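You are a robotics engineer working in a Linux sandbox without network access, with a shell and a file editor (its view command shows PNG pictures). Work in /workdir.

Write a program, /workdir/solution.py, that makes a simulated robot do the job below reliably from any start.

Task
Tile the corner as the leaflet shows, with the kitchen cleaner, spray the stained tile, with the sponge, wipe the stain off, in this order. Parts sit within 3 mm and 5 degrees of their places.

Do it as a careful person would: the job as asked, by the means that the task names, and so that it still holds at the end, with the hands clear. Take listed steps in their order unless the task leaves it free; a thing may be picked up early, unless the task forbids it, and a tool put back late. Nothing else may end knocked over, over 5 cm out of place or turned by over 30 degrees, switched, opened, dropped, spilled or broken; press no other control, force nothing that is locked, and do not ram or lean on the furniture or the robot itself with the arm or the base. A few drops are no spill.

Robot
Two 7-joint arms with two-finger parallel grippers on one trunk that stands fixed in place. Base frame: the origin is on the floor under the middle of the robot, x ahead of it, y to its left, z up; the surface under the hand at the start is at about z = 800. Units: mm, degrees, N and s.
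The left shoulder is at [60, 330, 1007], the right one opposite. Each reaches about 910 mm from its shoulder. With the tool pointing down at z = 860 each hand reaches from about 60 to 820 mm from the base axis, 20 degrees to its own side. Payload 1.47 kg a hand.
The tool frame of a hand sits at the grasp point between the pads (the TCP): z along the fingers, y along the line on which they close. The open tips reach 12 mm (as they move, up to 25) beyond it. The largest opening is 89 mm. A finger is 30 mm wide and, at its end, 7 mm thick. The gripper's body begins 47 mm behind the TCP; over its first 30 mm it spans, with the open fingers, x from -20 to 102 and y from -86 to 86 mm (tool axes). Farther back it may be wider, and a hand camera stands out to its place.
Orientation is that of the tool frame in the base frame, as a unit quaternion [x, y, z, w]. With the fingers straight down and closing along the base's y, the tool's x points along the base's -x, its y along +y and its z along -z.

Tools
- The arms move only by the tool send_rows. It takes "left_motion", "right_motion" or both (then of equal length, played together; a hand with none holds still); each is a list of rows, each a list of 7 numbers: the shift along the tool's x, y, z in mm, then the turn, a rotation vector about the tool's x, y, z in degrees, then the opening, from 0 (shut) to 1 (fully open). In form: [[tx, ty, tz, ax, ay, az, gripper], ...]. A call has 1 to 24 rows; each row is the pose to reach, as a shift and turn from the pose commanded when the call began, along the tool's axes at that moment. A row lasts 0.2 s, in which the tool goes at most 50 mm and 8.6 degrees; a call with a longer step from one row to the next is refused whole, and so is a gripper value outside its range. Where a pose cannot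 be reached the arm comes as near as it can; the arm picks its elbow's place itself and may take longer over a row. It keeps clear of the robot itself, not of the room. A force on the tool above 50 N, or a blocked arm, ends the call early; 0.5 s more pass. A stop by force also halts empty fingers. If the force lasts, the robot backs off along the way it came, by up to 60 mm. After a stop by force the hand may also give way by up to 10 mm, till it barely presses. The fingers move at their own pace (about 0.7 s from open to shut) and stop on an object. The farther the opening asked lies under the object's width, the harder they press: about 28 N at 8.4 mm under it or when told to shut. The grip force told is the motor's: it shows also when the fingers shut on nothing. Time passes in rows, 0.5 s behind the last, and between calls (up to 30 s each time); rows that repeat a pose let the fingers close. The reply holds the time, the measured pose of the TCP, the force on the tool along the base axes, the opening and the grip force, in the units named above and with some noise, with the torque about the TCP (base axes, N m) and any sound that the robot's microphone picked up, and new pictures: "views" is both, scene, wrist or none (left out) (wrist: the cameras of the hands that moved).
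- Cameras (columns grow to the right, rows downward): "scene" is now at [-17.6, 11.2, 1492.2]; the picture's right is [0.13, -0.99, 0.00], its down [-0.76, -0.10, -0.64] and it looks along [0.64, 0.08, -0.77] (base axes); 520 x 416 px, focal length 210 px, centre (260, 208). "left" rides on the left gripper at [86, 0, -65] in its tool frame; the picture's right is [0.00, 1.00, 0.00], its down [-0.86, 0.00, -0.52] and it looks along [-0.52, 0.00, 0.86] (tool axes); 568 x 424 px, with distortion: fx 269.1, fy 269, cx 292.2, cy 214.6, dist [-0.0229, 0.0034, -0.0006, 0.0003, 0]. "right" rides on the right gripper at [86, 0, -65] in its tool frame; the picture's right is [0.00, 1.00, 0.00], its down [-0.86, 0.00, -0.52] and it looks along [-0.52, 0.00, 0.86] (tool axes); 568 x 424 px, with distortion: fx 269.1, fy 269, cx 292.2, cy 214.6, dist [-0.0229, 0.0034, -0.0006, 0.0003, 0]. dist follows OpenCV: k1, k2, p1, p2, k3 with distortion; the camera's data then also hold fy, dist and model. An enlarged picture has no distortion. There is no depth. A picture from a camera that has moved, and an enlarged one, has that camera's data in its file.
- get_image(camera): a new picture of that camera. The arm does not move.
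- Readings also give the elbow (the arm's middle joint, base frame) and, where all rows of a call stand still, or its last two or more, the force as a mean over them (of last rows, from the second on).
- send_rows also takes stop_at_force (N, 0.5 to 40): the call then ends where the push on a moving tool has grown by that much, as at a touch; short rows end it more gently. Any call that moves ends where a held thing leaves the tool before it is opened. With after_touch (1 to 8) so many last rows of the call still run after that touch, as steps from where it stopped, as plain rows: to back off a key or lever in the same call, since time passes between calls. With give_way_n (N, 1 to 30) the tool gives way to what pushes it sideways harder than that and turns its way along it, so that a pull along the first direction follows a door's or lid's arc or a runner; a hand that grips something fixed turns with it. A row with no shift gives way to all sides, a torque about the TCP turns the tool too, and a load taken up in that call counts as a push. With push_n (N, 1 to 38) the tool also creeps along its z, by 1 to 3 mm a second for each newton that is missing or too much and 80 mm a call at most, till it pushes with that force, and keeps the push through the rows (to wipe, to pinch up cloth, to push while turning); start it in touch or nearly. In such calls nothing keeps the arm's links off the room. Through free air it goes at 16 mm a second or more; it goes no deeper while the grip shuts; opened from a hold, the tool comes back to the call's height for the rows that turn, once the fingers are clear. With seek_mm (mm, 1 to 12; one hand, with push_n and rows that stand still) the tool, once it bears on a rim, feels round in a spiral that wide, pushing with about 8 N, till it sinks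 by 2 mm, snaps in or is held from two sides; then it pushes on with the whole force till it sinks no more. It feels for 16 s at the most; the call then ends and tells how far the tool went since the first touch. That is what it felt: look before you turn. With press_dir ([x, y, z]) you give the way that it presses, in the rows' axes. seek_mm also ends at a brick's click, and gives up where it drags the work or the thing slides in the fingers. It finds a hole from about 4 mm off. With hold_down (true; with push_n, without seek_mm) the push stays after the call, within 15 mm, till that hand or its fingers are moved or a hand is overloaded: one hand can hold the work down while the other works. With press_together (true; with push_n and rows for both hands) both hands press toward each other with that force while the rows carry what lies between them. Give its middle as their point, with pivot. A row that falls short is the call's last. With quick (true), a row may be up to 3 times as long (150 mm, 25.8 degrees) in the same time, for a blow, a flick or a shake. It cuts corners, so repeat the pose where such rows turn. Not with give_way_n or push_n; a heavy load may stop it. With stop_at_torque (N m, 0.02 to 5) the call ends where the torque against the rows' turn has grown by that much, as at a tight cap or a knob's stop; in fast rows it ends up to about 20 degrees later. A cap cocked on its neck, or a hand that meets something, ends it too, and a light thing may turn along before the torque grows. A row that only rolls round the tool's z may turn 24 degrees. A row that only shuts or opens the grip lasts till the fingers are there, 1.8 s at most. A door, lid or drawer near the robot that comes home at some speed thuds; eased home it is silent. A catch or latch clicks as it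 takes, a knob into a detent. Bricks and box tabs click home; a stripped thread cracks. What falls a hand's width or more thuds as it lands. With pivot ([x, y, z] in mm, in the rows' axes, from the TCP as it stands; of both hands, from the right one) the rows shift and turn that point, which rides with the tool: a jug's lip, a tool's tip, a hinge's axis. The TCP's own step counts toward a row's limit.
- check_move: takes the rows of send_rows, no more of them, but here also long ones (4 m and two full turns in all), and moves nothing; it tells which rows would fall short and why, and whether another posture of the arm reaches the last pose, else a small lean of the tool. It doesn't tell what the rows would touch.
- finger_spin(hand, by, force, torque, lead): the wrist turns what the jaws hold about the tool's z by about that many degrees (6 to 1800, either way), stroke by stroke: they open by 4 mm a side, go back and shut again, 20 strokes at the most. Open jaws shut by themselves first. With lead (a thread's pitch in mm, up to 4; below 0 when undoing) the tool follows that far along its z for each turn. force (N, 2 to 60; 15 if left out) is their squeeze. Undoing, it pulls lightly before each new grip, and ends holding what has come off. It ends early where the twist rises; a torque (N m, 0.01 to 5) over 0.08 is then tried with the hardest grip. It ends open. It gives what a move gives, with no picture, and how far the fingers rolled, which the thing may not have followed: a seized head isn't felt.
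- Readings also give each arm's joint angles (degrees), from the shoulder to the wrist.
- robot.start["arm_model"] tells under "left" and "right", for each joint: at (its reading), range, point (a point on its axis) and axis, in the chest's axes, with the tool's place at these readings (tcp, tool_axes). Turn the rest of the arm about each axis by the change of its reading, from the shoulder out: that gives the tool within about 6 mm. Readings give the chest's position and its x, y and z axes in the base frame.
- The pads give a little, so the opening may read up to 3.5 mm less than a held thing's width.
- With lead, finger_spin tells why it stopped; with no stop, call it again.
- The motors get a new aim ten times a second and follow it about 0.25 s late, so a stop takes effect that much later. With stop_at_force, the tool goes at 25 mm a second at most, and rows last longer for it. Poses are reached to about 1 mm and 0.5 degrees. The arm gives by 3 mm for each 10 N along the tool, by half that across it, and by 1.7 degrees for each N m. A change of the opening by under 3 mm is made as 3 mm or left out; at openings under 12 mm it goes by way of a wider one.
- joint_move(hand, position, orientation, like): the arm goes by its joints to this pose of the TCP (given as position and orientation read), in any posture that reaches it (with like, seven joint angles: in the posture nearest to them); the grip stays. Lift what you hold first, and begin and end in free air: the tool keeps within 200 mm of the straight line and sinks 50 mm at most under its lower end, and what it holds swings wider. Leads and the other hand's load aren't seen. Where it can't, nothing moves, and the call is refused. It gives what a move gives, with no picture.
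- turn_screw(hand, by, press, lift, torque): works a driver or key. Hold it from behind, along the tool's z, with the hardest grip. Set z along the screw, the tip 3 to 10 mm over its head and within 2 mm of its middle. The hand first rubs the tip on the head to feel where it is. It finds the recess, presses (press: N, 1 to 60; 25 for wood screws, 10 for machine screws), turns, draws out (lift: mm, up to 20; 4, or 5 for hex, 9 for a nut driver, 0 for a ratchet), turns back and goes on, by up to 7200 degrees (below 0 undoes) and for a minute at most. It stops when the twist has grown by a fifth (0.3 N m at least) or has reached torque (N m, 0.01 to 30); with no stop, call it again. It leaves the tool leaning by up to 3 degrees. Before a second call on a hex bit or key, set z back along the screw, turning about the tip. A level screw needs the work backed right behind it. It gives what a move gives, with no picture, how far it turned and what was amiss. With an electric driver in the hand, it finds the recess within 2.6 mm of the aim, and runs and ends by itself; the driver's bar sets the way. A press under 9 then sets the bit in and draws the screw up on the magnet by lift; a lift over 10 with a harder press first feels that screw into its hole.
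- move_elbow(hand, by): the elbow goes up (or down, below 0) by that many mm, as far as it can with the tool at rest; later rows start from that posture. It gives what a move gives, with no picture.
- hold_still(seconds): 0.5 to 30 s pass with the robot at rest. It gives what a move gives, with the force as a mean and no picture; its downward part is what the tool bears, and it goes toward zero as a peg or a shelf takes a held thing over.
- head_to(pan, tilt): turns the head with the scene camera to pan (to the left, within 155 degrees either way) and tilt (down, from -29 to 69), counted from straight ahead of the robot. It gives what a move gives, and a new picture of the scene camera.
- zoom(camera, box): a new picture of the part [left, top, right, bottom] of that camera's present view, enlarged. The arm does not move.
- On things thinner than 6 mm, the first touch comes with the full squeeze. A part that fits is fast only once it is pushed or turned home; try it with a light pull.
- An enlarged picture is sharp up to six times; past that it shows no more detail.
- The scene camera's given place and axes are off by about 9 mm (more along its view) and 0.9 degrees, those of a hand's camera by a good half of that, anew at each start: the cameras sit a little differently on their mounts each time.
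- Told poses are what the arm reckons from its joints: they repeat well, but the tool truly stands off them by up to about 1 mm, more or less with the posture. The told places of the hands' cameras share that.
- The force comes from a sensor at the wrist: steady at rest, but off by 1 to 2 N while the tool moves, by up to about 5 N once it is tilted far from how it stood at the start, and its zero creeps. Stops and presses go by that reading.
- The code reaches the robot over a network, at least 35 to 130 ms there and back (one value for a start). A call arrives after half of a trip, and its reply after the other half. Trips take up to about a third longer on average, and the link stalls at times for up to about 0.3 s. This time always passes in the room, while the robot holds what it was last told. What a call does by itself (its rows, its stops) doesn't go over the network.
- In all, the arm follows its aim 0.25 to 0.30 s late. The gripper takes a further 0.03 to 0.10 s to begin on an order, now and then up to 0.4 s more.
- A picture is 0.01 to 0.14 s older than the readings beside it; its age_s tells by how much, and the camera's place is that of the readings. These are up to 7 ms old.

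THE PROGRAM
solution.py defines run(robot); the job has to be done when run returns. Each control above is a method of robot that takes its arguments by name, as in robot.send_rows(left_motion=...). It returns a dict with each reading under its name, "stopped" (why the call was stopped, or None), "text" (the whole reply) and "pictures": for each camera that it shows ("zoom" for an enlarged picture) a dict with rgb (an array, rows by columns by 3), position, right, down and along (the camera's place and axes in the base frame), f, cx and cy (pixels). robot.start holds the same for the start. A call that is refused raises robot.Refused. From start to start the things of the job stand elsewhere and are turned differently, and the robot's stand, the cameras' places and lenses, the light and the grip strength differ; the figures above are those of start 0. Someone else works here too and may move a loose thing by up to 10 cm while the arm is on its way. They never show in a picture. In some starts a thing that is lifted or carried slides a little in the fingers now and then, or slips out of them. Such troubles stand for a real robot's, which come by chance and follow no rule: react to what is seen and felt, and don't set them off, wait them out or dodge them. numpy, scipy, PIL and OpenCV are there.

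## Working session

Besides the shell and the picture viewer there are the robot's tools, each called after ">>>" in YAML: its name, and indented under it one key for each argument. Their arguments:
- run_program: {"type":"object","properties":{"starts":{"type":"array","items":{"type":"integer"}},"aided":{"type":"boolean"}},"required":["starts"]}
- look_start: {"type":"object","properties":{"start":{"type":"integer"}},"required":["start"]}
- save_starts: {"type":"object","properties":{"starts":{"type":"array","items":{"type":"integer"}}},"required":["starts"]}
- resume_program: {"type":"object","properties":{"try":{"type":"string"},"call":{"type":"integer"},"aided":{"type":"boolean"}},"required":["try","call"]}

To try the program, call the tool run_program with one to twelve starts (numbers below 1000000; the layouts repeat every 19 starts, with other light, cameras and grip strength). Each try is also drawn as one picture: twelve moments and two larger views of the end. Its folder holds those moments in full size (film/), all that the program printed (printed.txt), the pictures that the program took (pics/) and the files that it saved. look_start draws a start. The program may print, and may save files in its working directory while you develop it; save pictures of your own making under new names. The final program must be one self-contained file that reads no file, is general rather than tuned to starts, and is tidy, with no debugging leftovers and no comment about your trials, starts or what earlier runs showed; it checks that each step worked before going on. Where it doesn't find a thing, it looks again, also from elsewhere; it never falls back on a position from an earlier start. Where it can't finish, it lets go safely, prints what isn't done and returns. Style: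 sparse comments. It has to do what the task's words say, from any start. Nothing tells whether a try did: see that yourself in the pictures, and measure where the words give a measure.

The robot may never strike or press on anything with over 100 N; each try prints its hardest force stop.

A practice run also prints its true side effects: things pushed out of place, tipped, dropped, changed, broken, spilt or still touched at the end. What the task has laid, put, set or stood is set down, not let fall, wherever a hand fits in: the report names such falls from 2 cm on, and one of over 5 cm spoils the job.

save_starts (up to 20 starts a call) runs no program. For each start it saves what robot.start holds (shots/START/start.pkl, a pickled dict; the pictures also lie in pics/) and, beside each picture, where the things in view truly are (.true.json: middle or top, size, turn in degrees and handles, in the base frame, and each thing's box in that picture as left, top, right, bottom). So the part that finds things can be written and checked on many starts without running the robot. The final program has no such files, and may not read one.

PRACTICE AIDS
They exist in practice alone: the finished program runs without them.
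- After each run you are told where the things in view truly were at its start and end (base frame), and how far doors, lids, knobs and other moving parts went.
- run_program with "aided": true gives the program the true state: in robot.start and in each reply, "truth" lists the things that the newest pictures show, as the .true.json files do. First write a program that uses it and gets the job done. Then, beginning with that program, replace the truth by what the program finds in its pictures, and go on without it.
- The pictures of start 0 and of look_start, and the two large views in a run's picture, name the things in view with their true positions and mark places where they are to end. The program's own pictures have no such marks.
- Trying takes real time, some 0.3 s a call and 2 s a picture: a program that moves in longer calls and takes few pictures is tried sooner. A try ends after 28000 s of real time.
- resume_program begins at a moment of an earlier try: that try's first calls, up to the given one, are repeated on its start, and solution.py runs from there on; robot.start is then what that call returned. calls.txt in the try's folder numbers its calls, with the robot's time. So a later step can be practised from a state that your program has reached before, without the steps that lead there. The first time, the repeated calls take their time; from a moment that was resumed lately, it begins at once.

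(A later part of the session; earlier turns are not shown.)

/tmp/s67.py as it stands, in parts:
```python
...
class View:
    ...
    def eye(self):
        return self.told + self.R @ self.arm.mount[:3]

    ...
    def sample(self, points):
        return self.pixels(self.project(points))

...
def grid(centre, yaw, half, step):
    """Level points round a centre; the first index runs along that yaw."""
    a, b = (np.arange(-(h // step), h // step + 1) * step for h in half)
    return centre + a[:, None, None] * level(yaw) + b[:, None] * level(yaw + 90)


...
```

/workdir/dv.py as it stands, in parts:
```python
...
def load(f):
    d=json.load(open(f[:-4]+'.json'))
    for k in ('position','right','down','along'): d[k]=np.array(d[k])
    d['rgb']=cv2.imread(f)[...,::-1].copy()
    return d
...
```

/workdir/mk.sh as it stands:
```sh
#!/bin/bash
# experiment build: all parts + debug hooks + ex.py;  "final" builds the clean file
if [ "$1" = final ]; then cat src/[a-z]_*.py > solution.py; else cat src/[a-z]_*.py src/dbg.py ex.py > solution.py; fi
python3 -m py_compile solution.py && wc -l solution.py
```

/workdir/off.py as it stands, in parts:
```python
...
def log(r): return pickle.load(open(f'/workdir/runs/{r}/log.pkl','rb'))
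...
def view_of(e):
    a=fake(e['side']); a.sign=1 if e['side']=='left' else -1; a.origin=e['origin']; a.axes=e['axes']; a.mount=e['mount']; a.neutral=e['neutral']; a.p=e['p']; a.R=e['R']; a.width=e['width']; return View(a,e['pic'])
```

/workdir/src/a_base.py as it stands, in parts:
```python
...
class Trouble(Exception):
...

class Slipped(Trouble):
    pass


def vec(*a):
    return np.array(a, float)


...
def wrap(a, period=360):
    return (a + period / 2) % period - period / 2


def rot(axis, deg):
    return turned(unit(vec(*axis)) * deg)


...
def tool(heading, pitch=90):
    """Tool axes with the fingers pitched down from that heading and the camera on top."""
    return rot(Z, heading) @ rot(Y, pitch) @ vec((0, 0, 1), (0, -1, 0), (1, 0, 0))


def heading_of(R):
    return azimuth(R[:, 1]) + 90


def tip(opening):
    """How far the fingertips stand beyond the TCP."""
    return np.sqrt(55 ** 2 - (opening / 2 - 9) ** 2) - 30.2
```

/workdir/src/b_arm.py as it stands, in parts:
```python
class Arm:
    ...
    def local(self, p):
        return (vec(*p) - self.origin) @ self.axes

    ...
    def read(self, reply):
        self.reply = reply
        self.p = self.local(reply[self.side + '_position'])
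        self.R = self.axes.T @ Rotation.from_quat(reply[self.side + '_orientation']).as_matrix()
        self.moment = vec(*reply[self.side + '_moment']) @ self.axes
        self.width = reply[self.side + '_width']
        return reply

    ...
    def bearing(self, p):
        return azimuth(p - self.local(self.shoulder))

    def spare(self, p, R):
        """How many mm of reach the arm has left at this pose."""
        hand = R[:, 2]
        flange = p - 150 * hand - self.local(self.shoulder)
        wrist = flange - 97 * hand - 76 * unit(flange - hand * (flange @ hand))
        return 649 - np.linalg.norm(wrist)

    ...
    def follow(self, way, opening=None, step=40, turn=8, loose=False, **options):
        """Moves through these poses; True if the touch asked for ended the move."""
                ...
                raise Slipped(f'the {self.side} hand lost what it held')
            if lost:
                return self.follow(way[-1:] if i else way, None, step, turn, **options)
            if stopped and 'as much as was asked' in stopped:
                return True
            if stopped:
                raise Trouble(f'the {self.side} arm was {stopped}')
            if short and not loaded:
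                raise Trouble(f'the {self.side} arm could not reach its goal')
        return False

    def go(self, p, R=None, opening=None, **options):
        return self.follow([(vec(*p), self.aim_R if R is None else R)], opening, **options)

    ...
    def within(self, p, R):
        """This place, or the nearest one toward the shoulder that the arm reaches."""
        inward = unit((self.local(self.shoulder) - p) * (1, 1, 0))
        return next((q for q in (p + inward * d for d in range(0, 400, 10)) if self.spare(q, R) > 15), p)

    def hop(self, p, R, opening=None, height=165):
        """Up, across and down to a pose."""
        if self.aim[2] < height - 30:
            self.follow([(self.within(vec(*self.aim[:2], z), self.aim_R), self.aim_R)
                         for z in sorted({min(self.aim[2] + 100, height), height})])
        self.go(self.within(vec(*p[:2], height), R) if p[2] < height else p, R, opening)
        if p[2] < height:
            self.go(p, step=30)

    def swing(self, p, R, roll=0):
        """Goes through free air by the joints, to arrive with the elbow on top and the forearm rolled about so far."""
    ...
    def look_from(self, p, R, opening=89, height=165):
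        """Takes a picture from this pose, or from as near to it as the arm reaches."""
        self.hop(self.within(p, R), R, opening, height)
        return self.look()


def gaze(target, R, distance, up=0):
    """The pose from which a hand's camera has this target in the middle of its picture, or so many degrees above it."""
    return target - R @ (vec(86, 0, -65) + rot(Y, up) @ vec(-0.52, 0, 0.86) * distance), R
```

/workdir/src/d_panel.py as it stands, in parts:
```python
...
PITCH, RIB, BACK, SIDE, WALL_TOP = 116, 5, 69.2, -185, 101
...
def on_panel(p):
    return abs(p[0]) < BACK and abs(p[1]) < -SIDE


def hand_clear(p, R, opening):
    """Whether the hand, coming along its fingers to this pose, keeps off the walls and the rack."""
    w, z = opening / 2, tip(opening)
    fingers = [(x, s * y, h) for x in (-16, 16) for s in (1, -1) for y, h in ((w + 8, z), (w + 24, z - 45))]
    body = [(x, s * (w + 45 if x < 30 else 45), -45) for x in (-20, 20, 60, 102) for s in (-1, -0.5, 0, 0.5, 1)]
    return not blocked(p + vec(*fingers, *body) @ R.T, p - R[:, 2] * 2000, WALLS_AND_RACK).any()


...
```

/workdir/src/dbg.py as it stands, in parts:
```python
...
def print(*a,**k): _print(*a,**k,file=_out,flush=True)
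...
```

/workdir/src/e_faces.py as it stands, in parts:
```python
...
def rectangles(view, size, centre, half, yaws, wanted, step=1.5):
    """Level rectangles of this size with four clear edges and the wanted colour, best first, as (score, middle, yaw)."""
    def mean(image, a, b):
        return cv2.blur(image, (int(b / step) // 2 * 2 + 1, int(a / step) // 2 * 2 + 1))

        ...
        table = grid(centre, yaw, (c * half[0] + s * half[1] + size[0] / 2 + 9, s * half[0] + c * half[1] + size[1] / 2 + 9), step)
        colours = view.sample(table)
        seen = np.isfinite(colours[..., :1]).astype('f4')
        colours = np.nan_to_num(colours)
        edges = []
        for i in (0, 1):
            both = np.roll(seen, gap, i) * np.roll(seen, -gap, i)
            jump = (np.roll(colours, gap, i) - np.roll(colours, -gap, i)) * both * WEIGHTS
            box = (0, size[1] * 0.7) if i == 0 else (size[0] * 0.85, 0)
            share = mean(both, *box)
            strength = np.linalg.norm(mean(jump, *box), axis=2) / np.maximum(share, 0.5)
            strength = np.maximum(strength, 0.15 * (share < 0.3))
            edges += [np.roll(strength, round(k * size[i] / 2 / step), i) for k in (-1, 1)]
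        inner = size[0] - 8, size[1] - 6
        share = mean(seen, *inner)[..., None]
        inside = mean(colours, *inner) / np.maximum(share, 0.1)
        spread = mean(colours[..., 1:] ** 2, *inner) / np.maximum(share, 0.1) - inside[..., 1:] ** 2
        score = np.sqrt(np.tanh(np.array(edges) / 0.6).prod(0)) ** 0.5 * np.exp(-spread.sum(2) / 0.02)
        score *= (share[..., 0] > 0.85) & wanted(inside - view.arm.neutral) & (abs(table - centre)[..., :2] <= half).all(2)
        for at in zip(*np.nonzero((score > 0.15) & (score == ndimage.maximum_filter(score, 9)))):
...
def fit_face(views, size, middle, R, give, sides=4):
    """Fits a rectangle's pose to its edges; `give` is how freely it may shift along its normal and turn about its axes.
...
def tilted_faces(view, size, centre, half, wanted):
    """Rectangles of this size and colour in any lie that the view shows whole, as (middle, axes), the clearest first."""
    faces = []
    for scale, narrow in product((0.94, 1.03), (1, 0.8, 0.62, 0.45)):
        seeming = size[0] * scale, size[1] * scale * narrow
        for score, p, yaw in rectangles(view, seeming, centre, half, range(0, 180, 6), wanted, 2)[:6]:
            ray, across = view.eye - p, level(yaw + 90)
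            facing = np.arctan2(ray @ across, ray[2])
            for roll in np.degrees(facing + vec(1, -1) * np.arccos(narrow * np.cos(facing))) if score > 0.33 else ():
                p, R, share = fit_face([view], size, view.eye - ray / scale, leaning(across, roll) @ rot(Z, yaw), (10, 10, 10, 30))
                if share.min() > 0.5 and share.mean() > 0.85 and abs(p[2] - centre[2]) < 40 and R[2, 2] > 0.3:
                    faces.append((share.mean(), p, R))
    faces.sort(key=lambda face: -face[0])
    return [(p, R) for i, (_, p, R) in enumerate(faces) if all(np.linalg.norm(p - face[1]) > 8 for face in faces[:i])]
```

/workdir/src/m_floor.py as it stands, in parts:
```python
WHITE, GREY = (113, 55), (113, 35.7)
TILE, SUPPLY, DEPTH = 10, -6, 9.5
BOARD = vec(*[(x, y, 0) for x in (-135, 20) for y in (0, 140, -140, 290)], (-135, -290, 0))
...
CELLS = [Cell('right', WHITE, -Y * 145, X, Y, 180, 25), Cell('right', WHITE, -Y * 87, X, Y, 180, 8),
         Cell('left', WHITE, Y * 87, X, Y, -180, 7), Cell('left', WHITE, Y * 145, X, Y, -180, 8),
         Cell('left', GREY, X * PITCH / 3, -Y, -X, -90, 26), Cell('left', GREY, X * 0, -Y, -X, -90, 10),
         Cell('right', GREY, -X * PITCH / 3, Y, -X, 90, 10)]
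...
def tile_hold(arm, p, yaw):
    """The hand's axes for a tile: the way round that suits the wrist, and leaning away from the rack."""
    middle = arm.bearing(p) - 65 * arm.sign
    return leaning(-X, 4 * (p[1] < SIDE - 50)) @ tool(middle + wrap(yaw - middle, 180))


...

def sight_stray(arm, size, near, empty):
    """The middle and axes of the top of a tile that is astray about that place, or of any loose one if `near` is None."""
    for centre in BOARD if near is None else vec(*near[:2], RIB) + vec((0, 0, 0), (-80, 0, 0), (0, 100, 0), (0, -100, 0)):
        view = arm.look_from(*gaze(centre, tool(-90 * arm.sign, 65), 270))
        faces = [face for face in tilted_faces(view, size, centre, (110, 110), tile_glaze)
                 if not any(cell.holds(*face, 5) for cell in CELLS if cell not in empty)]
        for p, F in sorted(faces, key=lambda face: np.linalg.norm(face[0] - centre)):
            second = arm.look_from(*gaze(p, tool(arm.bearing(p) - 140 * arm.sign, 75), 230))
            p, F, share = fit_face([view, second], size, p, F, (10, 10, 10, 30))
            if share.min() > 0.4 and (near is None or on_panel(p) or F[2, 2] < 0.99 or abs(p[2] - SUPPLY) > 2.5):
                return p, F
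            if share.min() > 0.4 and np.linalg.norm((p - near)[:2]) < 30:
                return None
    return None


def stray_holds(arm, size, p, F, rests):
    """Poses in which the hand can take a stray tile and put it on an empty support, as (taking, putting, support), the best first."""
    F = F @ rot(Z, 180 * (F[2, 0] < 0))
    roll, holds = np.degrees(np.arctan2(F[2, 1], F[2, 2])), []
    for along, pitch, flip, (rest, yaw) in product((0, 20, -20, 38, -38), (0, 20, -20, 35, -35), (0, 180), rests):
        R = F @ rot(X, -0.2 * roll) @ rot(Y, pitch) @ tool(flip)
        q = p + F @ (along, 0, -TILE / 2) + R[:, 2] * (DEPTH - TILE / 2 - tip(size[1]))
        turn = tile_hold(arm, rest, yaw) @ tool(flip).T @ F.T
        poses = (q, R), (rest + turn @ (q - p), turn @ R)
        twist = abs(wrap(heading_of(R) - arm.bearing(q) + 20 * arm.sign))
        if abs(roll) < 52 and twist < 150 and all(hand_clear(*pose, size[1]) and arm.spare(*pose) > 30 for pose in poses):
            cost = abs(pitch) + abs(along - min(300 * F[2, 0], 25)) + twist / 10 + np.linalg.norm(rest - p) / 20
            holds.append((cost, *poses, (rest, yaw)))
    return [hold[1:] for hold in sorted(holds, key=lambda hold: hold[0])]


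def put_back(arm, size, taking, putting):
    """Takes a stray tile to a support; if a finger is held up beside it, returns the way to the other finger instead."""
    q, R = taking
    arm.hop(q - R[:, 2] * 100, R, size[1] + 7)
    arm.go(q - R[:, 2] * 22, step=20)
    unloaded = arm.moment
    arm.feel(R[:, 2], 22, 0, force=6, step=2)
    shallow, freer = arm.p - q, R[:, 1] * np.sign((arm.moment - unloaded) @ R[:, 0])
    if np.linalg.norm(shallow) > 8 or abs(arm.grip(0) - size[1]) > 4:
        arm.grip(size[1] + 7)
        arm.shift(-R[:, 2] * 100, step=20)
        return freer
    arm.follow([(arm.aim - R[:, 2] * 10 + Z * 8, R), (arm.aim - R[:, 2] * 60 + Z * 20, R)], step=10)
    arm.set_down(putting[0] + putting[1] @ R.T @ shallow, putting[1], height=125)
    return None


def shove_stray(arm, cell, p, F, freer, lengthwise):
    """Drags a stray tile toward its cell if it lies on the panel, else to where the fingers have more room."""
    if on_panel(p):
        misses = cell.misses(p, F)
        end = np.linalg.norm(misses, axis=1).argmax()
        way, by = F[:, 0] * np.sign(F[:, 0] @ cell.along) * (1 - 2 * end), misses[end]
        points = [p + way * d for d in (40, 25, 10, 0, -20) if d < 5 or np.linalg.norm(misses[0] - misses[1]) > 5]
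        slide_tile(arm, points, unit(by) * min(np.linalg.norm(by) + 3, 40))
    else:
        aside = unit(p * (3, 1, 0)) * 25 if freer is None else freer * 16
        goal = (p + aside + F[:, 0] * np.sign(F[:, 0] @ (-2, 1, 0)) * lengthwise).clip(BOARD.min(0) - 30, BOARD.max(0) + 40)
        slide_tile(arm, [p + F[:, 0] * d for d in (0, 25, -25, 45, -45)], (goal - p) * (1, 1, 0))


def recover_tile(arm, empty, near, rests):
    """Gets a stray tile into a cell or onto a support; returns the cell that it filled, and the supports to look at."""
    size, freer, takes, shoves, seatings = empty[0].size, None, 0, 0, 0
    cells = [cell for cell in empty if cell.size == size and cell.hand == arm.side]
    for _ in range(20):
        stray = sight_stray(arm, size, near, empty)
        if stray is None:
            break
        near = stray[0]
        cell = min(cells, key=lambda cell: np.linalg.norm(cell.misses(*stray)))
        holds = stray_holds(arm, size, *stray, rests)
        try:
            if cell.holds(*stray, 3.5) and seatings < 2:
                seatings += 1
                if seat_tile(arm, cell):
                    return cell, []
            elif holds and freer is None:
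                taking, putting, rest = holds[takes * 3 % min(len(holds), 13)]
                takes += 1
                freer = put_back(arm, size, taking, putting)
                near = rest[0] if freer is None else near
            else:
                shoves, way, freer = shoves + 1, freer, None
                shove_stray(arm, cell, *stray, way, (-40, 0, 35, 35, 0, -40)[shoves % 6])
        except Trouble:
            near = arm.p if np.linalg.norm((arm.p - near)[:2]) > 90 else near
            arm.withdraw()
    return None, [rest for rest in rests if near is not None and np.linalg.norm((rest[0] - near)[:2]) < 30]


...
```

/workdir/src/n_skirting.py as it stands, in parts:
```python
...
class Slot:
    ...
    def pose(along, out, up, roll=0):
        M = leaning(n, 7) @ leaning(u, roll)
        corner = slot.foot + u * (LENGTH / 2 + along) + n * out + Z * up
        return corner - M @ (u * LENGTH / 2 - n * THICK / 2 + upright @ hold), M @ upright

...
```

View /workdir/v/a.png

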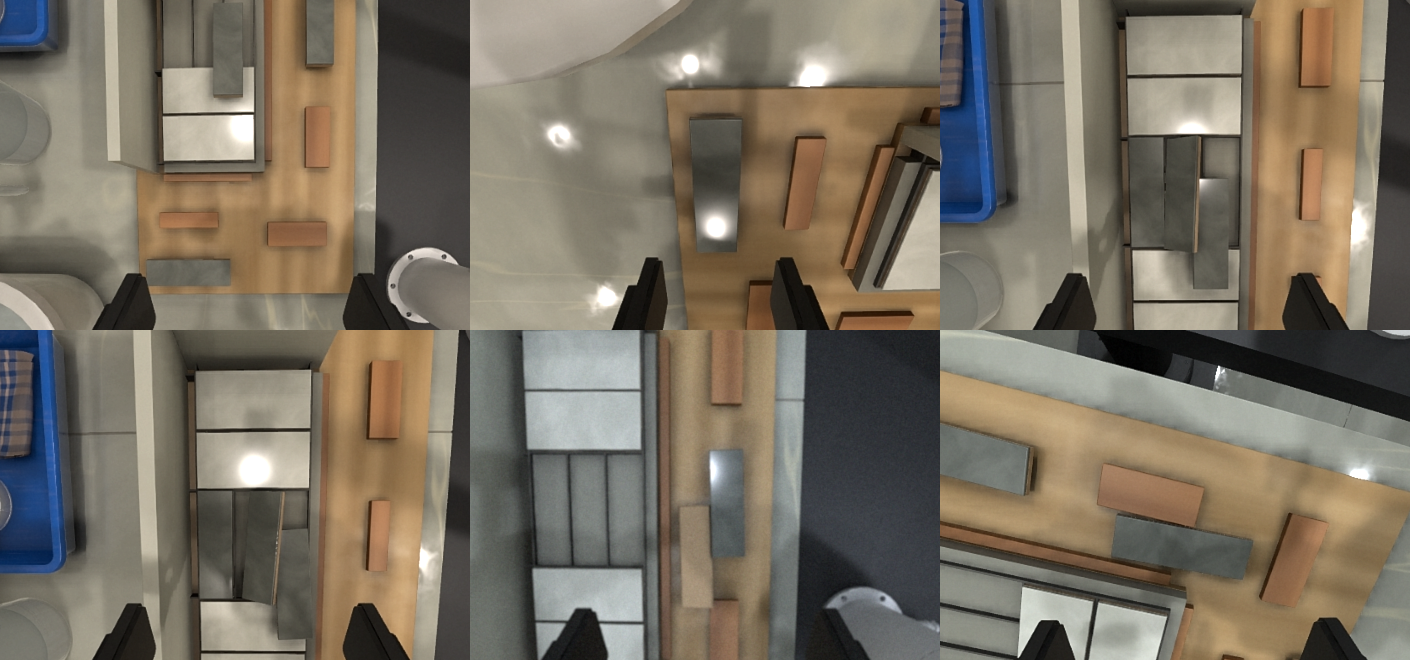

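```bash
cd /workdir; cat > t_ms.py <<'E'
from off import *
exec(open('src/m_floor.py').read())
L=log('076_start13')
for i in (51,52,70,71,72):
    v=view_of(L[i]); c=vec(-25,30,5)
    print(i,np.nanmedian(v.sample(grid(vec(-25 if i<60 else -40,42,19),90,(45,10),2))-v.arm.neutral,(0,1)))
    for w in (tile_glaze,glazed):
        t=time.time(); print('  ',w.__name__,[(p.round().tolist(),round(np.degrees(np.arccos(F[2,2])))) for p,F in tilted_faces(v,GREY,c,(110,110),w)],round(time.time()-t,1))
import collections
for f in sorted(glob.glob('runs/073*/q.pkl')):
    Q=pickle.load(open(f,'rb')); C=collections.Counter((s[0],t) for c,s,q,t in Q if abs(q[2])>90)
    print(f[5:-6],dict(C))
E
python3 t_ms.py
```

```text
51 [-0.2  -0.05  0.01]
   tile_glaze [([-143.0, -8.0, -10.0], 7)] 5.0
   glazed [([38.0, -0.0, 2.0], 1), ([-143.0, -8.0, -10.0], 7)] 5.9
52 [-0.29 -0.05  0.01]
   tile_glaze [([-141.0, -9.0, -8.0], 1)] 3.2
   glazed [] 5.6
70 [-0.23 -0.05  0.  ]
   tile_glaze [([39.0, -1.0, 11.0], 9)] 6.1
   glazed [([39.0, -1.0, 11.0], 9)] 6.3
71 [-0.12 -0.06 -0.  ]
   tile_glaze [] 5.8
   glazed [] 6.1
72 [-0.1  -0.05  0.  ]
   tile_glaze [([39.0, 0.0, 8.0], 7)] 5.8
   glazed [([39.0, 0.0, 8.0], 7)] 6.0
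073_start152 {}
073_start153 {}
073_start154 {}
073_start156 {}
073_start160 {}
073_start165 {}
073_start168 {('l', 'feel'): 3, ('l', 'lay_tile'): 2}
073_start169 {}
```

```bash
cd /workdir; cat > t_ms.py <<'E'
from off import *
exec(open('src/m_floor.py').read())
L=log('076_start13')
for i,tp,roll in ((51,(-25,42,19),0),(52,(-25,42,19),0),(53,(-25,42,19),0),(70,(-40,39,17),0),(70,(-8,1,17),32),(71,(-8,1,17),32)):
    v=view_of(L[i]); c=vec(-25,30,5); tp=vec(*tp)
    print(i,[ (sg,)+tuple(x.round(2) if x.ndim==1 else '' for x in fit_face([v],GREY,tp+X*sg*2.6*(roll>0),rot(Y,sg*roll)@rot(Z,90),(10,10,10,30))) for sg in ((1,-1) if roll else (1,))])
    for scale,narrow in ((.94,1),(1.03,1),(1.03,.8)):
        print('   ',[(k,round(float(s),2),p[:2].round().tolist(),y) for k,(s,p,y) in enumerate(rectangles(v,(113*scale,35.7*scale*narrow),c,(110,110),range(0,180,6),tile_glaze,2)) if np.linalg.norm(p-tp)<30])
E
python3 t_ms.py; cat t_stray.py
```

```text
51 [(1, array([-25.63,  41.93,  18.19]), '', array([1.  , 0.88, 0.93, 0.78]))]
    [(1, 0.42, [-26.0, 65.0], 150), (7, 0.2, [-34.0, 21.0], 54)]
    []
    [(7, 0.2, [-37.0, 46.0], 72)]
52 [(1, array([-25.74,  41.82,  21.45]), '', array([0.  , 0.88, 0.67, 1.  ]))]
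    []
    []
    []
53 [(1, array([-25.46,  41.14,   7.14]), '', array([0.5 , 0.75, 0.79, 0.79]))]
    [(6, 0.35, [-29.0, 68.0], 102)]
    []
    [(6, 0.35, [-1.0, 48.0], 174)]
70 [(1, array([-41.78,  39.23,  15.5 ]), '', array([1.  , 1.  , 0.43, 0.43]))]
    [(9, 0.27, [-48.0, 62.0], 96)]
    [(3, 0.5, [-47.0, 44.0], 90)]
    [(8, 0.35, [-49.0, 44.0], 96)]
70 [(1, array([-7.12, -0.42, 19.7 ]), '', array([0.5 , 0.5 , 0.71, 0.64])), (-1, array([-8.28,  0.82, 17.77]), '', array([0.38, 0.62, 0.71, 0.86]))]
    [(8, 0.35, [-7.0, 10.0], 84)]
    [(2, 0.54, [-4.0, 2.0], 84)]
    [(0, 0.6, [-10.0, 4.0], 84), (7, 0.37, [15.0, -1.0], 78)]
71 [(1, array([-7.31,  0.87, 15.51]), '', array([0.62, 1.  , 1.  , 0.86])), (-1, array([-6.28,  1.21, 22.14]), '', array([0.25, 0.62, 1.  , 0.36]))]
    [(2, 0.47, [0.0, 1.0], 84)]
    [(0, 0.64, [-1.0, 4.0], 90)]
    [(0, 0.61, [-1.0, 4.0], 90)]
exec(open('off.py').read())
WHITE, GREY = (113, 55), (113, 35.7)
def tile_glaze(colour):
    return glazed(colour) & ((colour[..., 1] < -0.02) | (colour[..., 0] > 0.25))
def tilted_faces(view, size, centre, half):
    faces=[]
    for near, wide in product((0.94, 1.03), (1, 0.8, 0.62, 0.45)):
        for score, p, yaw in rectangles(view, (size[0] * near, size[1] * near * wide), centre, half, range(0, 180, 6), tile_glaze, 2)[:5]:
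            if score<0.4: continue
            ray, across = view.eye - p, level(yaw + 90)
            facing = np.arctan2(ray @ across, ray[2])
            for way in (1, -1):
                roll = np.degrees(facing + way * np.arccos(wide * np.cos(facing)))
                faces.append((*fit_face([view], size, view.eye - ray / near, leaning(across, roll) @ rot(Z, yaw), (10, 10, 10, 30)),score,near,wide))
    return sorted(faces,key=lambda f:-f[2].mean())
if __name__=='__main__':
  for r,ii,size,near in [('073_start154',(19,20),WHITE,(0,87)),('064_start132',(21,23),WHITE,(-49,165)),('064_start126',(19,),WHITE,(0,87)),('052_start114',(27,29),GREY,(-33,175))]:
    L=pickle.load(open(f'runs/{r}/log.pkl','rb'))
    for i in ii:
        v=view_of(L[i]); t0=time.time(); F=tilted_faces(v,size,vec(*near,5),(110,110)); print(r,i,round(time.time()-t0,1),len(F))
        T=[t for t in L[i]['truth'] if 'floor tile' in t['name']]; shown=[]
        for p,R,sh,sc,n,w in F:
            if sh.mean()<0.55 or any(np.linalg.norm(p-q)<4 for q in shown): continue
            shown.append(p); c=p-R[:,2]*5
            t=min(T,key=lambda t:np.linalg.norm(v.arm.local(t['centre'])-c))
            print('  ',p.round(0),sh,round(sc,2),n,w,'err',(c-v.arm.local(t['centre'])).round(1),'yaw',round(wrap(azimuth(R[:,0])-t['yaw'],180),1),'tilt',round(np.degrees(np.arccos(R[2,2])),1),t['tilt'])
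```

```bash
cd /workdir; python3 - <<'E'
f='src/e_faces.py'; s=open(f).read()
a='''            box = (0, size[1] * 0.7) if i == 0 else (size[0] * 0.85, 0)
            share = mean(both, *box)
            strength = np.linalg.norm(mean(jump, *box), axis=2) / np.maximum(share, 0.5)
'''
b='''            piece, rest = ((0, size[1] * 0.7), (0, 0)) if i == 0 else ((size[0] * 0.2, 0), (size[0] * 0.75, 0))
            share = mean(mean(both, *piece), *rest)
            strength = mean(np.linalg.norm(mean(jump, *piece), axis=2), *rest) / np.maximum(share, 0.5)
'''
assert a in s; s=s.replace(a,b)
s=s.replace("if share.min() > 0.5 and share.mean() > 0.85 and","if share.min() > 0.35 and share.mean() > 0.7 and")
open(f,'w').write(s)
E
cat > t_ms.py <<'E'
from off import *
exec(open('src/m_floor.py').read())
from multiprocessing import Pool
def job(r):
    L=log(r); out=[]; last=set()
    for i,e in enumerate(L):
        if e['tag']!='sight_stray': continue
        v=view_of(e); ax=v.told_axes[:,2]; c=v.eye+ax*(5-v.eye[2])/ax[2]
        for t in e['truth']:
            if 'floor tile' not in t['name'] or t['tilt']>90: continue
            p=v.arm.local(t['centre']); size=WHITE if 'white' in t['name'] else GREY
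            seated=abs(p[2]-5)<1.5 and t['tilt']<2 or abs(p[2]+11)<1.5 and t['tilt']<2
            key=tuple(p.round())
            if seated or key in last or abs(p-c)[:2].max()>100: continue
            last.add(key)
            F=tilted_faces(v,size,c,(110,110),tile_glaze)
            allT=[v.arm.local(u['centre']) for u in e['truth'] if u['name']==t['name']]
            hit=any(np.linalg.norm(q-R[:,2]*5-p)<8 for q,R in F)
            false=[q.round().tolist() for q,R in F if min(np.linalg.norm(q-R[:,2]*5-u) for u in allT)>=8]
            out.append((r[2:],i,t['name'][0],key,t['tilt'],hit,false))
    return out
if __name__=='__main__':
    O=sum(Pool(2).map(job,[f'07{k}_start{s}' for k in (5,6) for s in (0,2,8,13)]),[])
    print(len(O),sum(o[5] for o in O),sum(len(o[6]) for o in O))
    for o in O:
        if not o[5] or o[6]: print(o[0],o[1],o[2],np.array(o[3]),*o[4:])
E
time python3 t_ms.py
```

```text
80 77 34
5_start0 18 w [-103. -102.   -3.] 14 True [[-138.0, -7.0, 5.0]]
5_start0 20 w [-101. -101.   -3.] 13 True [[-138.0, -7.0, 6.0]]
5_start2 24 w [  -0. -148.    6.] 6 True [[-5.0, -88.0, 30.0]]
5_start8 17 w [-163. -162.   -1.] 0 True [[-162.0, -156.0, 16.0]]
5_start8 19 w [-163. -192.   -1.] 0 True [[-123.0, -154.0, -21.0]]
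5_start8 21 w [-201. -167.  -21.] 20 True [[-234.0, -156.0, -5.0]]
5_start8 26 w [-201. -168.  -21.] 19 True [[-201.0, -170.0, 6.0]]
5_start8 32 w [-202. -168.  -21.] 19 True [[-201.0, -170.0, 4.0]]
5_start13 45 w [-91. 230.  -1.] 9 True [[37.0, 256.0, -31.0], [35.0, 254.0, -20.0]]
5_start13 52 w [-11. 148.  11.] 0 True [[33.0, 247.0, 0.0], [4.0, 90.0, 24.0]]
5_start13 57 w [ -2. 145.   8.] 3 True [[4.0, 89.0, 27.0]]
5_start13 69 g [ -9. 219. -18.] 0 True [[-1.0, 110.0, -14.0], [-3.0, 107.0, -29.0]]
5_start13 80 g [ -6. 216. -18.] 0 True [[-19.0, 109.0, -8.0]]
6_start0 38 w [-3. 86.  9.] 3 True [[-6.0, 86.0, 26.0]]
6_start0 43 w [-3. 86.  8.] 3 True [[-6.0, 85.0, 28.0]]
6_start0 49 g [-24. 129.  16.] 0 True [[-49.0, 118.0, 22.0], [-49.0, 116.0, 10.0]]
6_start2 15 w [-147. -112.  -12.] 9 True [[-246.0, -66.0, -4.0]]
6_start2 47 g [ -1. 229. -11.] 14 True [[32.0, 313.0, 11.0]]
6_start8 20 w [-137. -110.   -6.] 6 True [[-144.0, -12.0, -10.0]]
6_start8 37 w [-116.  156.   -2.] 12 True [[-242.0, 92.0, -23.0]]
6_start8 82 g [-105.  172.  -19.] 0 True [[-233.0, 113.0, 13.0]]
6_start8 127 g [-103.  173.  -19.] 0 True [[4.0, 48.0, -28.0]]
6_start8 154 g [-36.  -1.   7.] 9 False [[-36.0, 1.0, 20.0]]
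6_start13 18 w [-93. -81.   6.] 7 True [[-138.0, -3.0, 8.0]]
6_start13 49 g [-25.  42.  14.] 4 True [[-39.0, -70.0, -7.0], [1.0, 71.0, 37.0]]
6_start13 63 g [-114.   -4.  -15.] 16 True [[19.0, -17.0, 18.0], [-37.0, -70.0, -15.0]]
6_start13 68 g [ 4.  1. 15.] 32 True [[-3.0, 73.0, 35.0], [-53.0, 120.0, -4.0]]
6_start13 70 g [-40.  39.  12.] 7 False []
6_start13 70 g [-8.  1. 13.] 32 False []
real	3m33.701s
user	6m2.216s
sys	0m3.061s
```

```bash
cd /workdir; python3 - <<'E'
def edit(f,*pairs):
    s=open(f).read()
    for a,b in pairs:
        assert s.count(a)==1,a
        s=s.replace(a,b)
    open(f,'w').write(s)
edit('src/e_faces.py',("share.mean() > 0.7 and abs","share.mean() > 0.76 and abs"))
edit('src/a_base.py',('''class Slipped(Trouble):
    pass
''','''class Slipped(Trouble):
    pass


class FellShort(Trouble):
    pass
'''))
edit('src/b_arm.py',("raise Trouble(f'the {self.side} arm could not reach its goal')","raise FellShort(f'the {self.side} arm could not reach its goal')"),
('''    def hop(self, p, R, opening=None, height=165):
        """Up, across and down to a pose."""
        if self.aim[2] < height - 30:
            self.follow([(self.within(vec(*self.aim[:2], z), self.aim_R), self.aim_R)
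                         for z in sorted({min(self.aim[2] + 100, height), height})])
        self.go(self.within(vec(*p[:2], height), R) if p[2] < height else p, R, opening)
''','''    def rise(self, height):
        if self.aim[2] < height - 30:
            self.follow([(self.within(vec(*self.aim[:2], z), self.aim_R), self.aim_R)
                         for z in sorted({min(self.aim[2] + 100, height), height})])

    def hop(self, p, R, opening=None, height=165):
        """Up, across and down to a pose; by way of another posture if a joint comes to its end."""
        self.rise(height)
        over = self.within(vec(*p[:2], height), R) if p[2] < height else p
        try:
            self.go(over, R, opening)
        except FellShort:
            with suppress(FellShort):
                self.rise(height + 150)
            self.swing(self.within(over + Z * 150, R), R)
            self.go(over, R)
'''))
s=open('src/m_floor.py').read()
i=s.index("def sight_stray"); j=s.index("def put_back")
s=s[:i]+'''def sight_stray(arm, size, near, empty):
    """The middle and axes of the top of a tile that is astray about that place, or of any loose one if `near` is None."""
    def laid(face):
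        return any(cell.holds(*face, 5) for cell in CELLS if cell not in empty)

    for centre in BOARD if near is None else vec(*near[:2], RIB) + vec((0, 0, 0), (-80, 0, 0), (0, 100, 0), (0, -100, 0)):
        view = arm.look_from(*gaze(centre, tool(-90 * arm.sign, 65), 270))
        faces = [face for face in tilted_faces(view, size, centre, (110, 110), tile_glaze) if not laid(face)]
        for p, F in sorted(faces, key=lambda face: np.linalg.norm(face[0] - centre)):
            second = arm.look_from(*gaze(p, tool(arm.bearing(p) - 140 * arm.sign, 75), 230))
            p, F, share = fit_face([view, second], size, p, F, (10, 10, 10, 30))
            if share.min() < 0.4 or share.mean() < 0.65 or laid((p, F)):
                continue
            if near is None or on_panel(p) or F[2, 2] < 0.99 or abs(p[2] - SUPPLY) > 2.5:
                return p, F
            if np.linalg.norm((p - near)[:2]) < 30:
                return None
    return None


def stray_holds(arm, size, p, F, rests):
    """For several places along a stray tile, how the hand best takes it to an empty support, as (taking, putting, support)."""
    F = F @ rot(Z, 180 * (F[2, 0] < 0))
    roll, holds = np.degrees(np.arctan2(F[2, 1], F[2, 2])), []
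    for along in (min(300 * F[2, 0], 25), 40, -40):
        choices = []
        for pitch, flip, (rest, yaw) in product((0, 20, -20, 35, -35), (0, 180), rests):
            R = F @ rot(X, -0.2 * roll) @ rot(Y, pitch) @ tool(flip)
            q = p + F @ (along, 0, -TILE / 2) + R[:, 2] * (DEPTH - TILE / 2 - tip(size[1]))
            turn = tile_hold(arm, rest, yaw) @ tool(flip).T @ F.T
            poses = (q, R), (rest + turn @ (q - p), turn @ R)
            twist = abs(wrap(heading_of(R) - arm.bearing(q) + 20 * arm.sign))
            if abs(roll) < 52 and twist < 150 and all(hand_clear(*pose, size[1]) and arm.spare(*pose) > 30 for pose in poses):
                choices.append((abs(pitch) + twist / 10 + np.linalg.norm(rest - p) / 20, *poses, (rest, yaw)))
        holds += [choice[1:] for choice in sorted(choices, key=lambda choice: choice[0])[:1]]
    return holds


'''+s[j:]
open('src/m_floor.py','w').write(s)
edit('src/m_floor.py',
('''        goal = (p + aside + F[:, 0] * np.sign(F[:, 0] @ (-2, 1, 0)) * lengthwise).clip(BOARD.min(0) - 30, BOARD.max(0) + 40)
''','''        by = F[:, 0] * np.sign(F[:, 0] @ (-2, 1, 0)) * lengthwise if lengthwise else aside
        goal = (p + by).clip(BOARD.min(0) - 30, BOARD.max(0) + 40)
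'''),
("for _ in range(20):","for _ in range(24):"),
('''            elif holds and freer is None:
                taking, putting, rest = holds[takes * 3 % min(len(holds), 13)]
                takes += 1
''','''            elif takes < len(holds):
                taking, putting, rest = holds[takes]
                takes += 1
'''),
('''                shoves, way, freer = shoves + 1, freer, None
                shove_stray(arm, cell, *stray, way, (-40, 0, 35, 35, 0, -40)[shoves % 6])
''','''                shoves, takes = shoves + 1, 0
                shove_stray(arm, cell, *stray, freer, (-40, 0, 40, 0, 40, -40)[shoves % 6])
'''))
E
./mk.sh
```

```text
1604 solution.py
```

>>> run_program:
  starts: [2,13,4,16]
  aided: true

```text
start 2: the program ran to its end; ended at 270 s after 151 calls; force stops 0; side effects: none; picture: runs/077_start2/film.png
truly, at the start (base frame, mm): white floor tile middle [385.0, 335.0, 824.0], turned 0.0 degrees; white floor tile middle [358.0, 205.0, 824.0], turned -90.0 degrees; white floor tile middle [358.0, -89.0, 824.0], turned -90.0 degrees; white floor tile middle [358.0, -236.0, 824.0], turned -90.0 degrees; grey floor tile middle [532.0, 315.0, 824.0], turned 0.0 degrees; grey floor tile middle [532.0, 385.0, 824.0], turned 0.0 degrees; grey floor tile middle [358.0, 58.0, 824.0], turned -90.0 degrees; skirting tile middle [579.0, -236.0, 863.0], turned -90.0 degrees; stained tile middle [435.0, -236.0, 863.0], turned -90.0 degrees; skirting tile middle [483.0, -236.0, 863.0], turned -90.0 degrees; skirting tile middle [531.0, -236.0, 863.0], turned -90.0 degrees; kitchen cleaner middle [886.0, -303.0, 935.0], turned 90.0 degrees; sponge middle [757.0, -279.0, 816.0]; corner panel middle [506.0, 60.0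, 873.0], turned -90.0 degrees; tiling board middle [455.0, 40.0, 816.0], turned -90.0 degrees
truly, at the end (base frame, mm): white floor tile middle [385.0, 335.0, 824.0], turned 0.0 degrees; white floor tile middle [358.0, 205.0, 824.0], turned -90.0 degrees; white floor tile middle [500.0, -79.0, 840.0], turned 0.0 degrees; white floor tile middle [358.0, -236.0, 824.0], turned -90.0 degrees; grey floor tile middle [532.0, 315.0, 824.0], turned 0.0 degrees; grey floor tile middle [532.0, 385.0, 824.0], turned 0.0 degrees; grey floor tile middle [358.0, 58.0, 824.0], turned -90.0 degrees; skirting tile middle [579.0, -236.0, 863.0], turned -90.0 degrees; stained tile middle [435.0, -236.0, 863.0], turned -90.0 degrees; skirting tile middle [483.0, -236.0, 863.0], turned -90.0 degrees; skirting tile middle [531.0, -236.0, 863.0], turned -90.0 degrees; kitchen cleaner middle [886.0, -303.0, 935.0], turned 90.0 degrees; sponge middle [757.0, -279.0, 816.0]; corner panel middle [505.0, 60.0, 873.0], turned -90.0 degrees; tiling board middle [455.0, 40.0, 816.0], turned -90.0 degrees; blue-topped spray bottle middle [821.0, 20.0, 911.0], turned -97.0 degrees
truly, parts that move: blue trigger turns from 0 (shut) to 30 (open) degrees: -0 at the start, -0 to -0 on the way, -0 at the end; left double base unit door turns from 0 (shut) to 108 (open) degrees: 0 at the start, 0 to 0 on the way, 0 at the end

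start 13: the program ran to its end; ended at 1778 s after 923 calls; force stops 0; side effects: tile skirt is still touched; tile skirt is still touched; picture: runs/077_start13/film.png
truly, at the start (base frame, mm): white floor tile middle [285.0, 235.0, 824.0], turned 0.0 degrees; white floor tile middle [258.0, 105.0, 824.0], turned -90.0 degrees; white floor tile middle [258.0, -189.0, 824.0], turned -90.0 degrees; white floor tile middle [258.0, -336.0, 824.0], turned -90.0 degrees; grey floor tile middle [432.0, 215.0, 824.0], turned 0.0 degrees; grey floor tile middle [432.0, 285.0, 824.0], turned 0.0 degrees; grey floor tile middle [258.0, -42.0, 824.0], turned -90.0 degrees; skirting tile middle [479.0, -336.0, 863.0], turned -90.0 degrees; stained tile middle [335.0, -336.0, 863.0], turned -90.0 degrees; skirting tile middle [383.0, -336.0, 863.0], turned -90.0 degrees; skirting tile middle [431.0, -336.0, 863.0], turned -90.0 degrees; kitchen cleaner middle [768.0, -386.0, 935.0], turned -78.0 degrees; sponge middle [623.0, -355.0, 816.0]; corner panel middle [406.0, -40.0, 873.0], turned -90.0 degrees; tiling board middle [355.0, -60.0, 816.0], turned -90.0 degrees; tiling leaflet middle [420.0, -675.0, 933.0], turned -110.0 degrees
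truly, at the end (base frame, mm): white floor tile middle [401.0, 111.0, 840.0], turned 180.0 degrees; white floor tile middle [401.0, 54.0, 840.0], turned 180.0 degrees; white floor tile middle [401.0, -179.0, 840.0], turned 0.0 degrees; white floor tile middle [400.0, -121.0, 840.0], turned 0.0 degrees; grey floor tile middle [440.0, -34.0, 840.0], turned -90.0 degrees; grey floor tile middle [401.0, -34.0, 840.0], turned -90.0 degrees; grey floor tile middle [311.0, -31.0, 822.0], turned -90.0 degrees; stained tile middle [335.0, -336.0, 863.0], turned -90.0 degrees; kitchen cleaner middle [768.0, -386.0, 935.0], turned -78.0 degrees; sponge middle [623.0, -355.0, 816.0]; corner panel middle [406.0, -39.0, 873.0], turned -90.0 degrees; tiling board middle [355.0, -60.0, 816.0], turned -90.0 degrees; measuring jug middle [675.0, 100.0, 872.0], turned 110.0 degrees; blue-topped spray bottle middle [721.0, -80.0, 911.0], turned -97.0 degrees; spray head middle [721.0, -78.0, 945.0], turned -97.0 degrees; blue trigger middle [728.0, -26.0, 1032.0], turned to -0.0 degrees (shut 0.0, open 30.0)
truly, parts that move: blue nozzle turns from 0 (shut) to 90 (open) degrees: 0 at the start, 0 to 0 on the way, 0 at the end; blue trigger turns from 0 (shut) to 30 (open) degrees: -0 at the start, -0 to -0 on the way, -0 at the end; kitchen cleaner trigger turns from 0 (shut) to 20 (open) degrees: -0 at the start, -0 to -0 on the way, -0 at the end

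start 4: the program ran to its end; ended at 441 s after 239 calls; force stops 0; side effects: none; picture: runs/077_start4/film.png
truly, at the start (base frame, mm): white floor tile middle [285.0, 385.0, 824.0], turned 0.0 degrees; white floor tile middle [258.0, 255.0, 824.0], turned -90.0 degrees; white floor tile middle [258.0, -39.0, 824.0], turned -90.0 degrees; white floor tile middle [258.0, -186.0, 824.0], turned -90.0 degrees; grey floor tile middle [432.0, 365.0, 824.0], turned 0.0 degrees; grey floor tile middle [432.0, 435.0, 824.0], turned 0.0 degrees; grey floor tile middle [258.0, 108.0, 824.0], turned -90.0 degrees; skirting tile middle [479.0, -186.0, 863.0], turned -90.0 degrees; stained tile middle [335.0, -186.0, 863.0], turned -90.0 degrees; skirting tile middle [383.0, -186.0, 863.0], turned -90.0 degrees; skirting tile middle [431.0, -186.0, 863.0], turned -90.0 degrees; kitchen cleaner middle [838.0, -321.0, 935.0], turned -37.0 degrees; sponge middle [661.0, -200.0, 816.0]; corner panel middle [406.0, 110.0, 873.0], turned -90.0 degrees; tiling board middle [355.0, 90.0, 816.0], turned -90.0 degrees; blue nozzle middle [728.0, 123.0, 1068.0], turned to 0.0 degrees (shut 0.0, open 90.0)
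truly, at the end (base frame, mm): white floor tile middle [285.0, 385.0, 824.0], turned 0.0 degrees; white floor tile middle [258.0, 255.0, 824.0], turned -90.0 degrees; white floor tile middle [400.0, -29.0, 840.0], turned 0.0 degrees; white floor tile middle [400.0, 29.0, 840.0], turned -180.0 degrees; grey floor tile middle [432.0, 365.0, 824.0], turned 0.0 degrees; grey floor tile middle [432.0, 435.0, 824.0], turned 0.0 degrees; grey floor tile middle [258.0, 108.0, 824.0], turned -90.0 degrees; skirting tile middle [479.0, -186.0, 863.0], turned -90.0 degrees; stained tile middle [335.0, -186.0, 863.0], turned -90.0 degrees; skirting tile middle [383.0, -186.0, 863.0], turned -90.0 degrees; skirting tile middle [431.0, -186.0, 863.0], turned -90.0 degrees; kitchen cleaner middle [838.0, -321.0, 935.0], turned -37.0 degrees; sponge middle [661.0, -200.0, 816.0]; corner panel middle [406.0, 110.0, 873.0], turned -90.0 degrees; tiling board middle [355.0, 90.0, 816.0], turned -90.0 degrees; spray head middle [721.0, 72.0, 945.0], turned -97.0 degrees
truly, parts that move: blue nozzle turns from 0 (shut) to 90 (open) degrees: 0 at the start, 0 to 0 on the way, 0 at the end; left double base unit door turns from 0 (shut) to 108 (open) degrees: 0 at the start, 0 to 0 on the way, 0 at the end

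start 16: the program ran to its end; ended at 865 s after 448 calls; force stops 0; side effects: none; picture: runs/077_start16/film.png
truly, at the start (base frame, mm): white floor tile middle [385.0, 385.0, 824.0], turned 0.0 degrees; white floor tile middle [358.0, 255.0, 824.0], turned -90.0 degrees; white floor tile middle [358.0, -39.0, 824.0], turned -90.0 degrees; white floor tile middle [358.0, -186.0, 824.0], turned -90.0 degrees; grey floor tile middle [532.0, 365.0, 824.0], turned 0.0 degrees; grey floor tile middle [532.0, 435.0, 824.0], turned 0.0 degrees; grey floor tile middle [358.0, 108.0, 824.0], turned -90.0 degrees; skirting tile middle [579.0, -186.0, 863.0], turned -90.0 degrees; stained tile middle [435.0, -186.0, 863.0], turned -90.0 degrees; skirting tile middle [483.0, -186.0, 863.0], turned -90.0 degrees; skirting tile middle [531.0, -186.0, 863.0], turned -90.0 degrees; kitchen cleaner middle [858.0, -205.0, 935.0], turned 120.0 degrees; sponge middle [687.0, -197.0, 816.0]; corner panel middle [506.0, 110.0, 873.0], turned -90.0 degrees; tiling board middle [455.0, 90.0, 816.0], turned -90.0 degrees; blue trigger middle [828.0, 124.0, 1032.0], turned to -0.0 degrees (shut 0.0, open 30.0)
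truly, at the end (base frame, mm): white floor tile middle [501.0, 261.0, 840.0], turned 0.0 degrees; white floor tile middle [500.0, 203.0, 840.0], turned 180.0 degrees; white floor tile middle [500.0, -29.0, 840.0], turned 180.0 degrees; white floor tile middle [500.0, 29.0, 840.0], turned 0.0 degrees; grey floor tile middle [539.0, 116.0, 840.0], turned -90.0 degrees; grey floor tile middle [532.0, 436.0, 824.0], turned 1.0 degrees; grey floor tile middle [358.0, 108.0, 824.0], turned -90.0 degrees; stained tile middle [435.0, -186.0, 863.0], turned -90.0 degrees; skirting tile middle [483.0, -186.0, 863.0], turned -90.0 degrees; skirting tile middle [531.0, -186.0, 863.0], turned -90.0 degrees; kitchen cleaner middle [858.0, -205.0, 935.0], turned 120.0 degrees; basin middle [801.0, 565.0, 875.0], turned 0.0 degrees; top drawer middle [540.0, 470.0, 686.0], slid to 0.0 (shut 0.0, open 475.0); measuring jug middle [775.0, 250.0, 872.0], turned 110.0 degrees; corner panel middle [506.0, 110.0, 873.0], turned -90.0 degrees; tiling leaflet middle [519.0, -526.0, 933.0], turned -110.0 degrees
truly, parts that move: blue trigger turns from 0 (shut) to 30 (open) degrees: -0 at the start, -0 to -0 on the way, -0 at the end; left double base unit door turns from 0 (shut) to 108 (open) degrees: 0 at the start, 0 to 0 on the way, 0 at the end; top drawer slides from 0 (shut) to 475 (open) mm: 0 at the start, 0 to 0 on the way, 0 at the end; second drawer slides from 0 (shut) to 475 (open) mm: 0 at the start, 0 to 0 on the way, 0 at the end
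```

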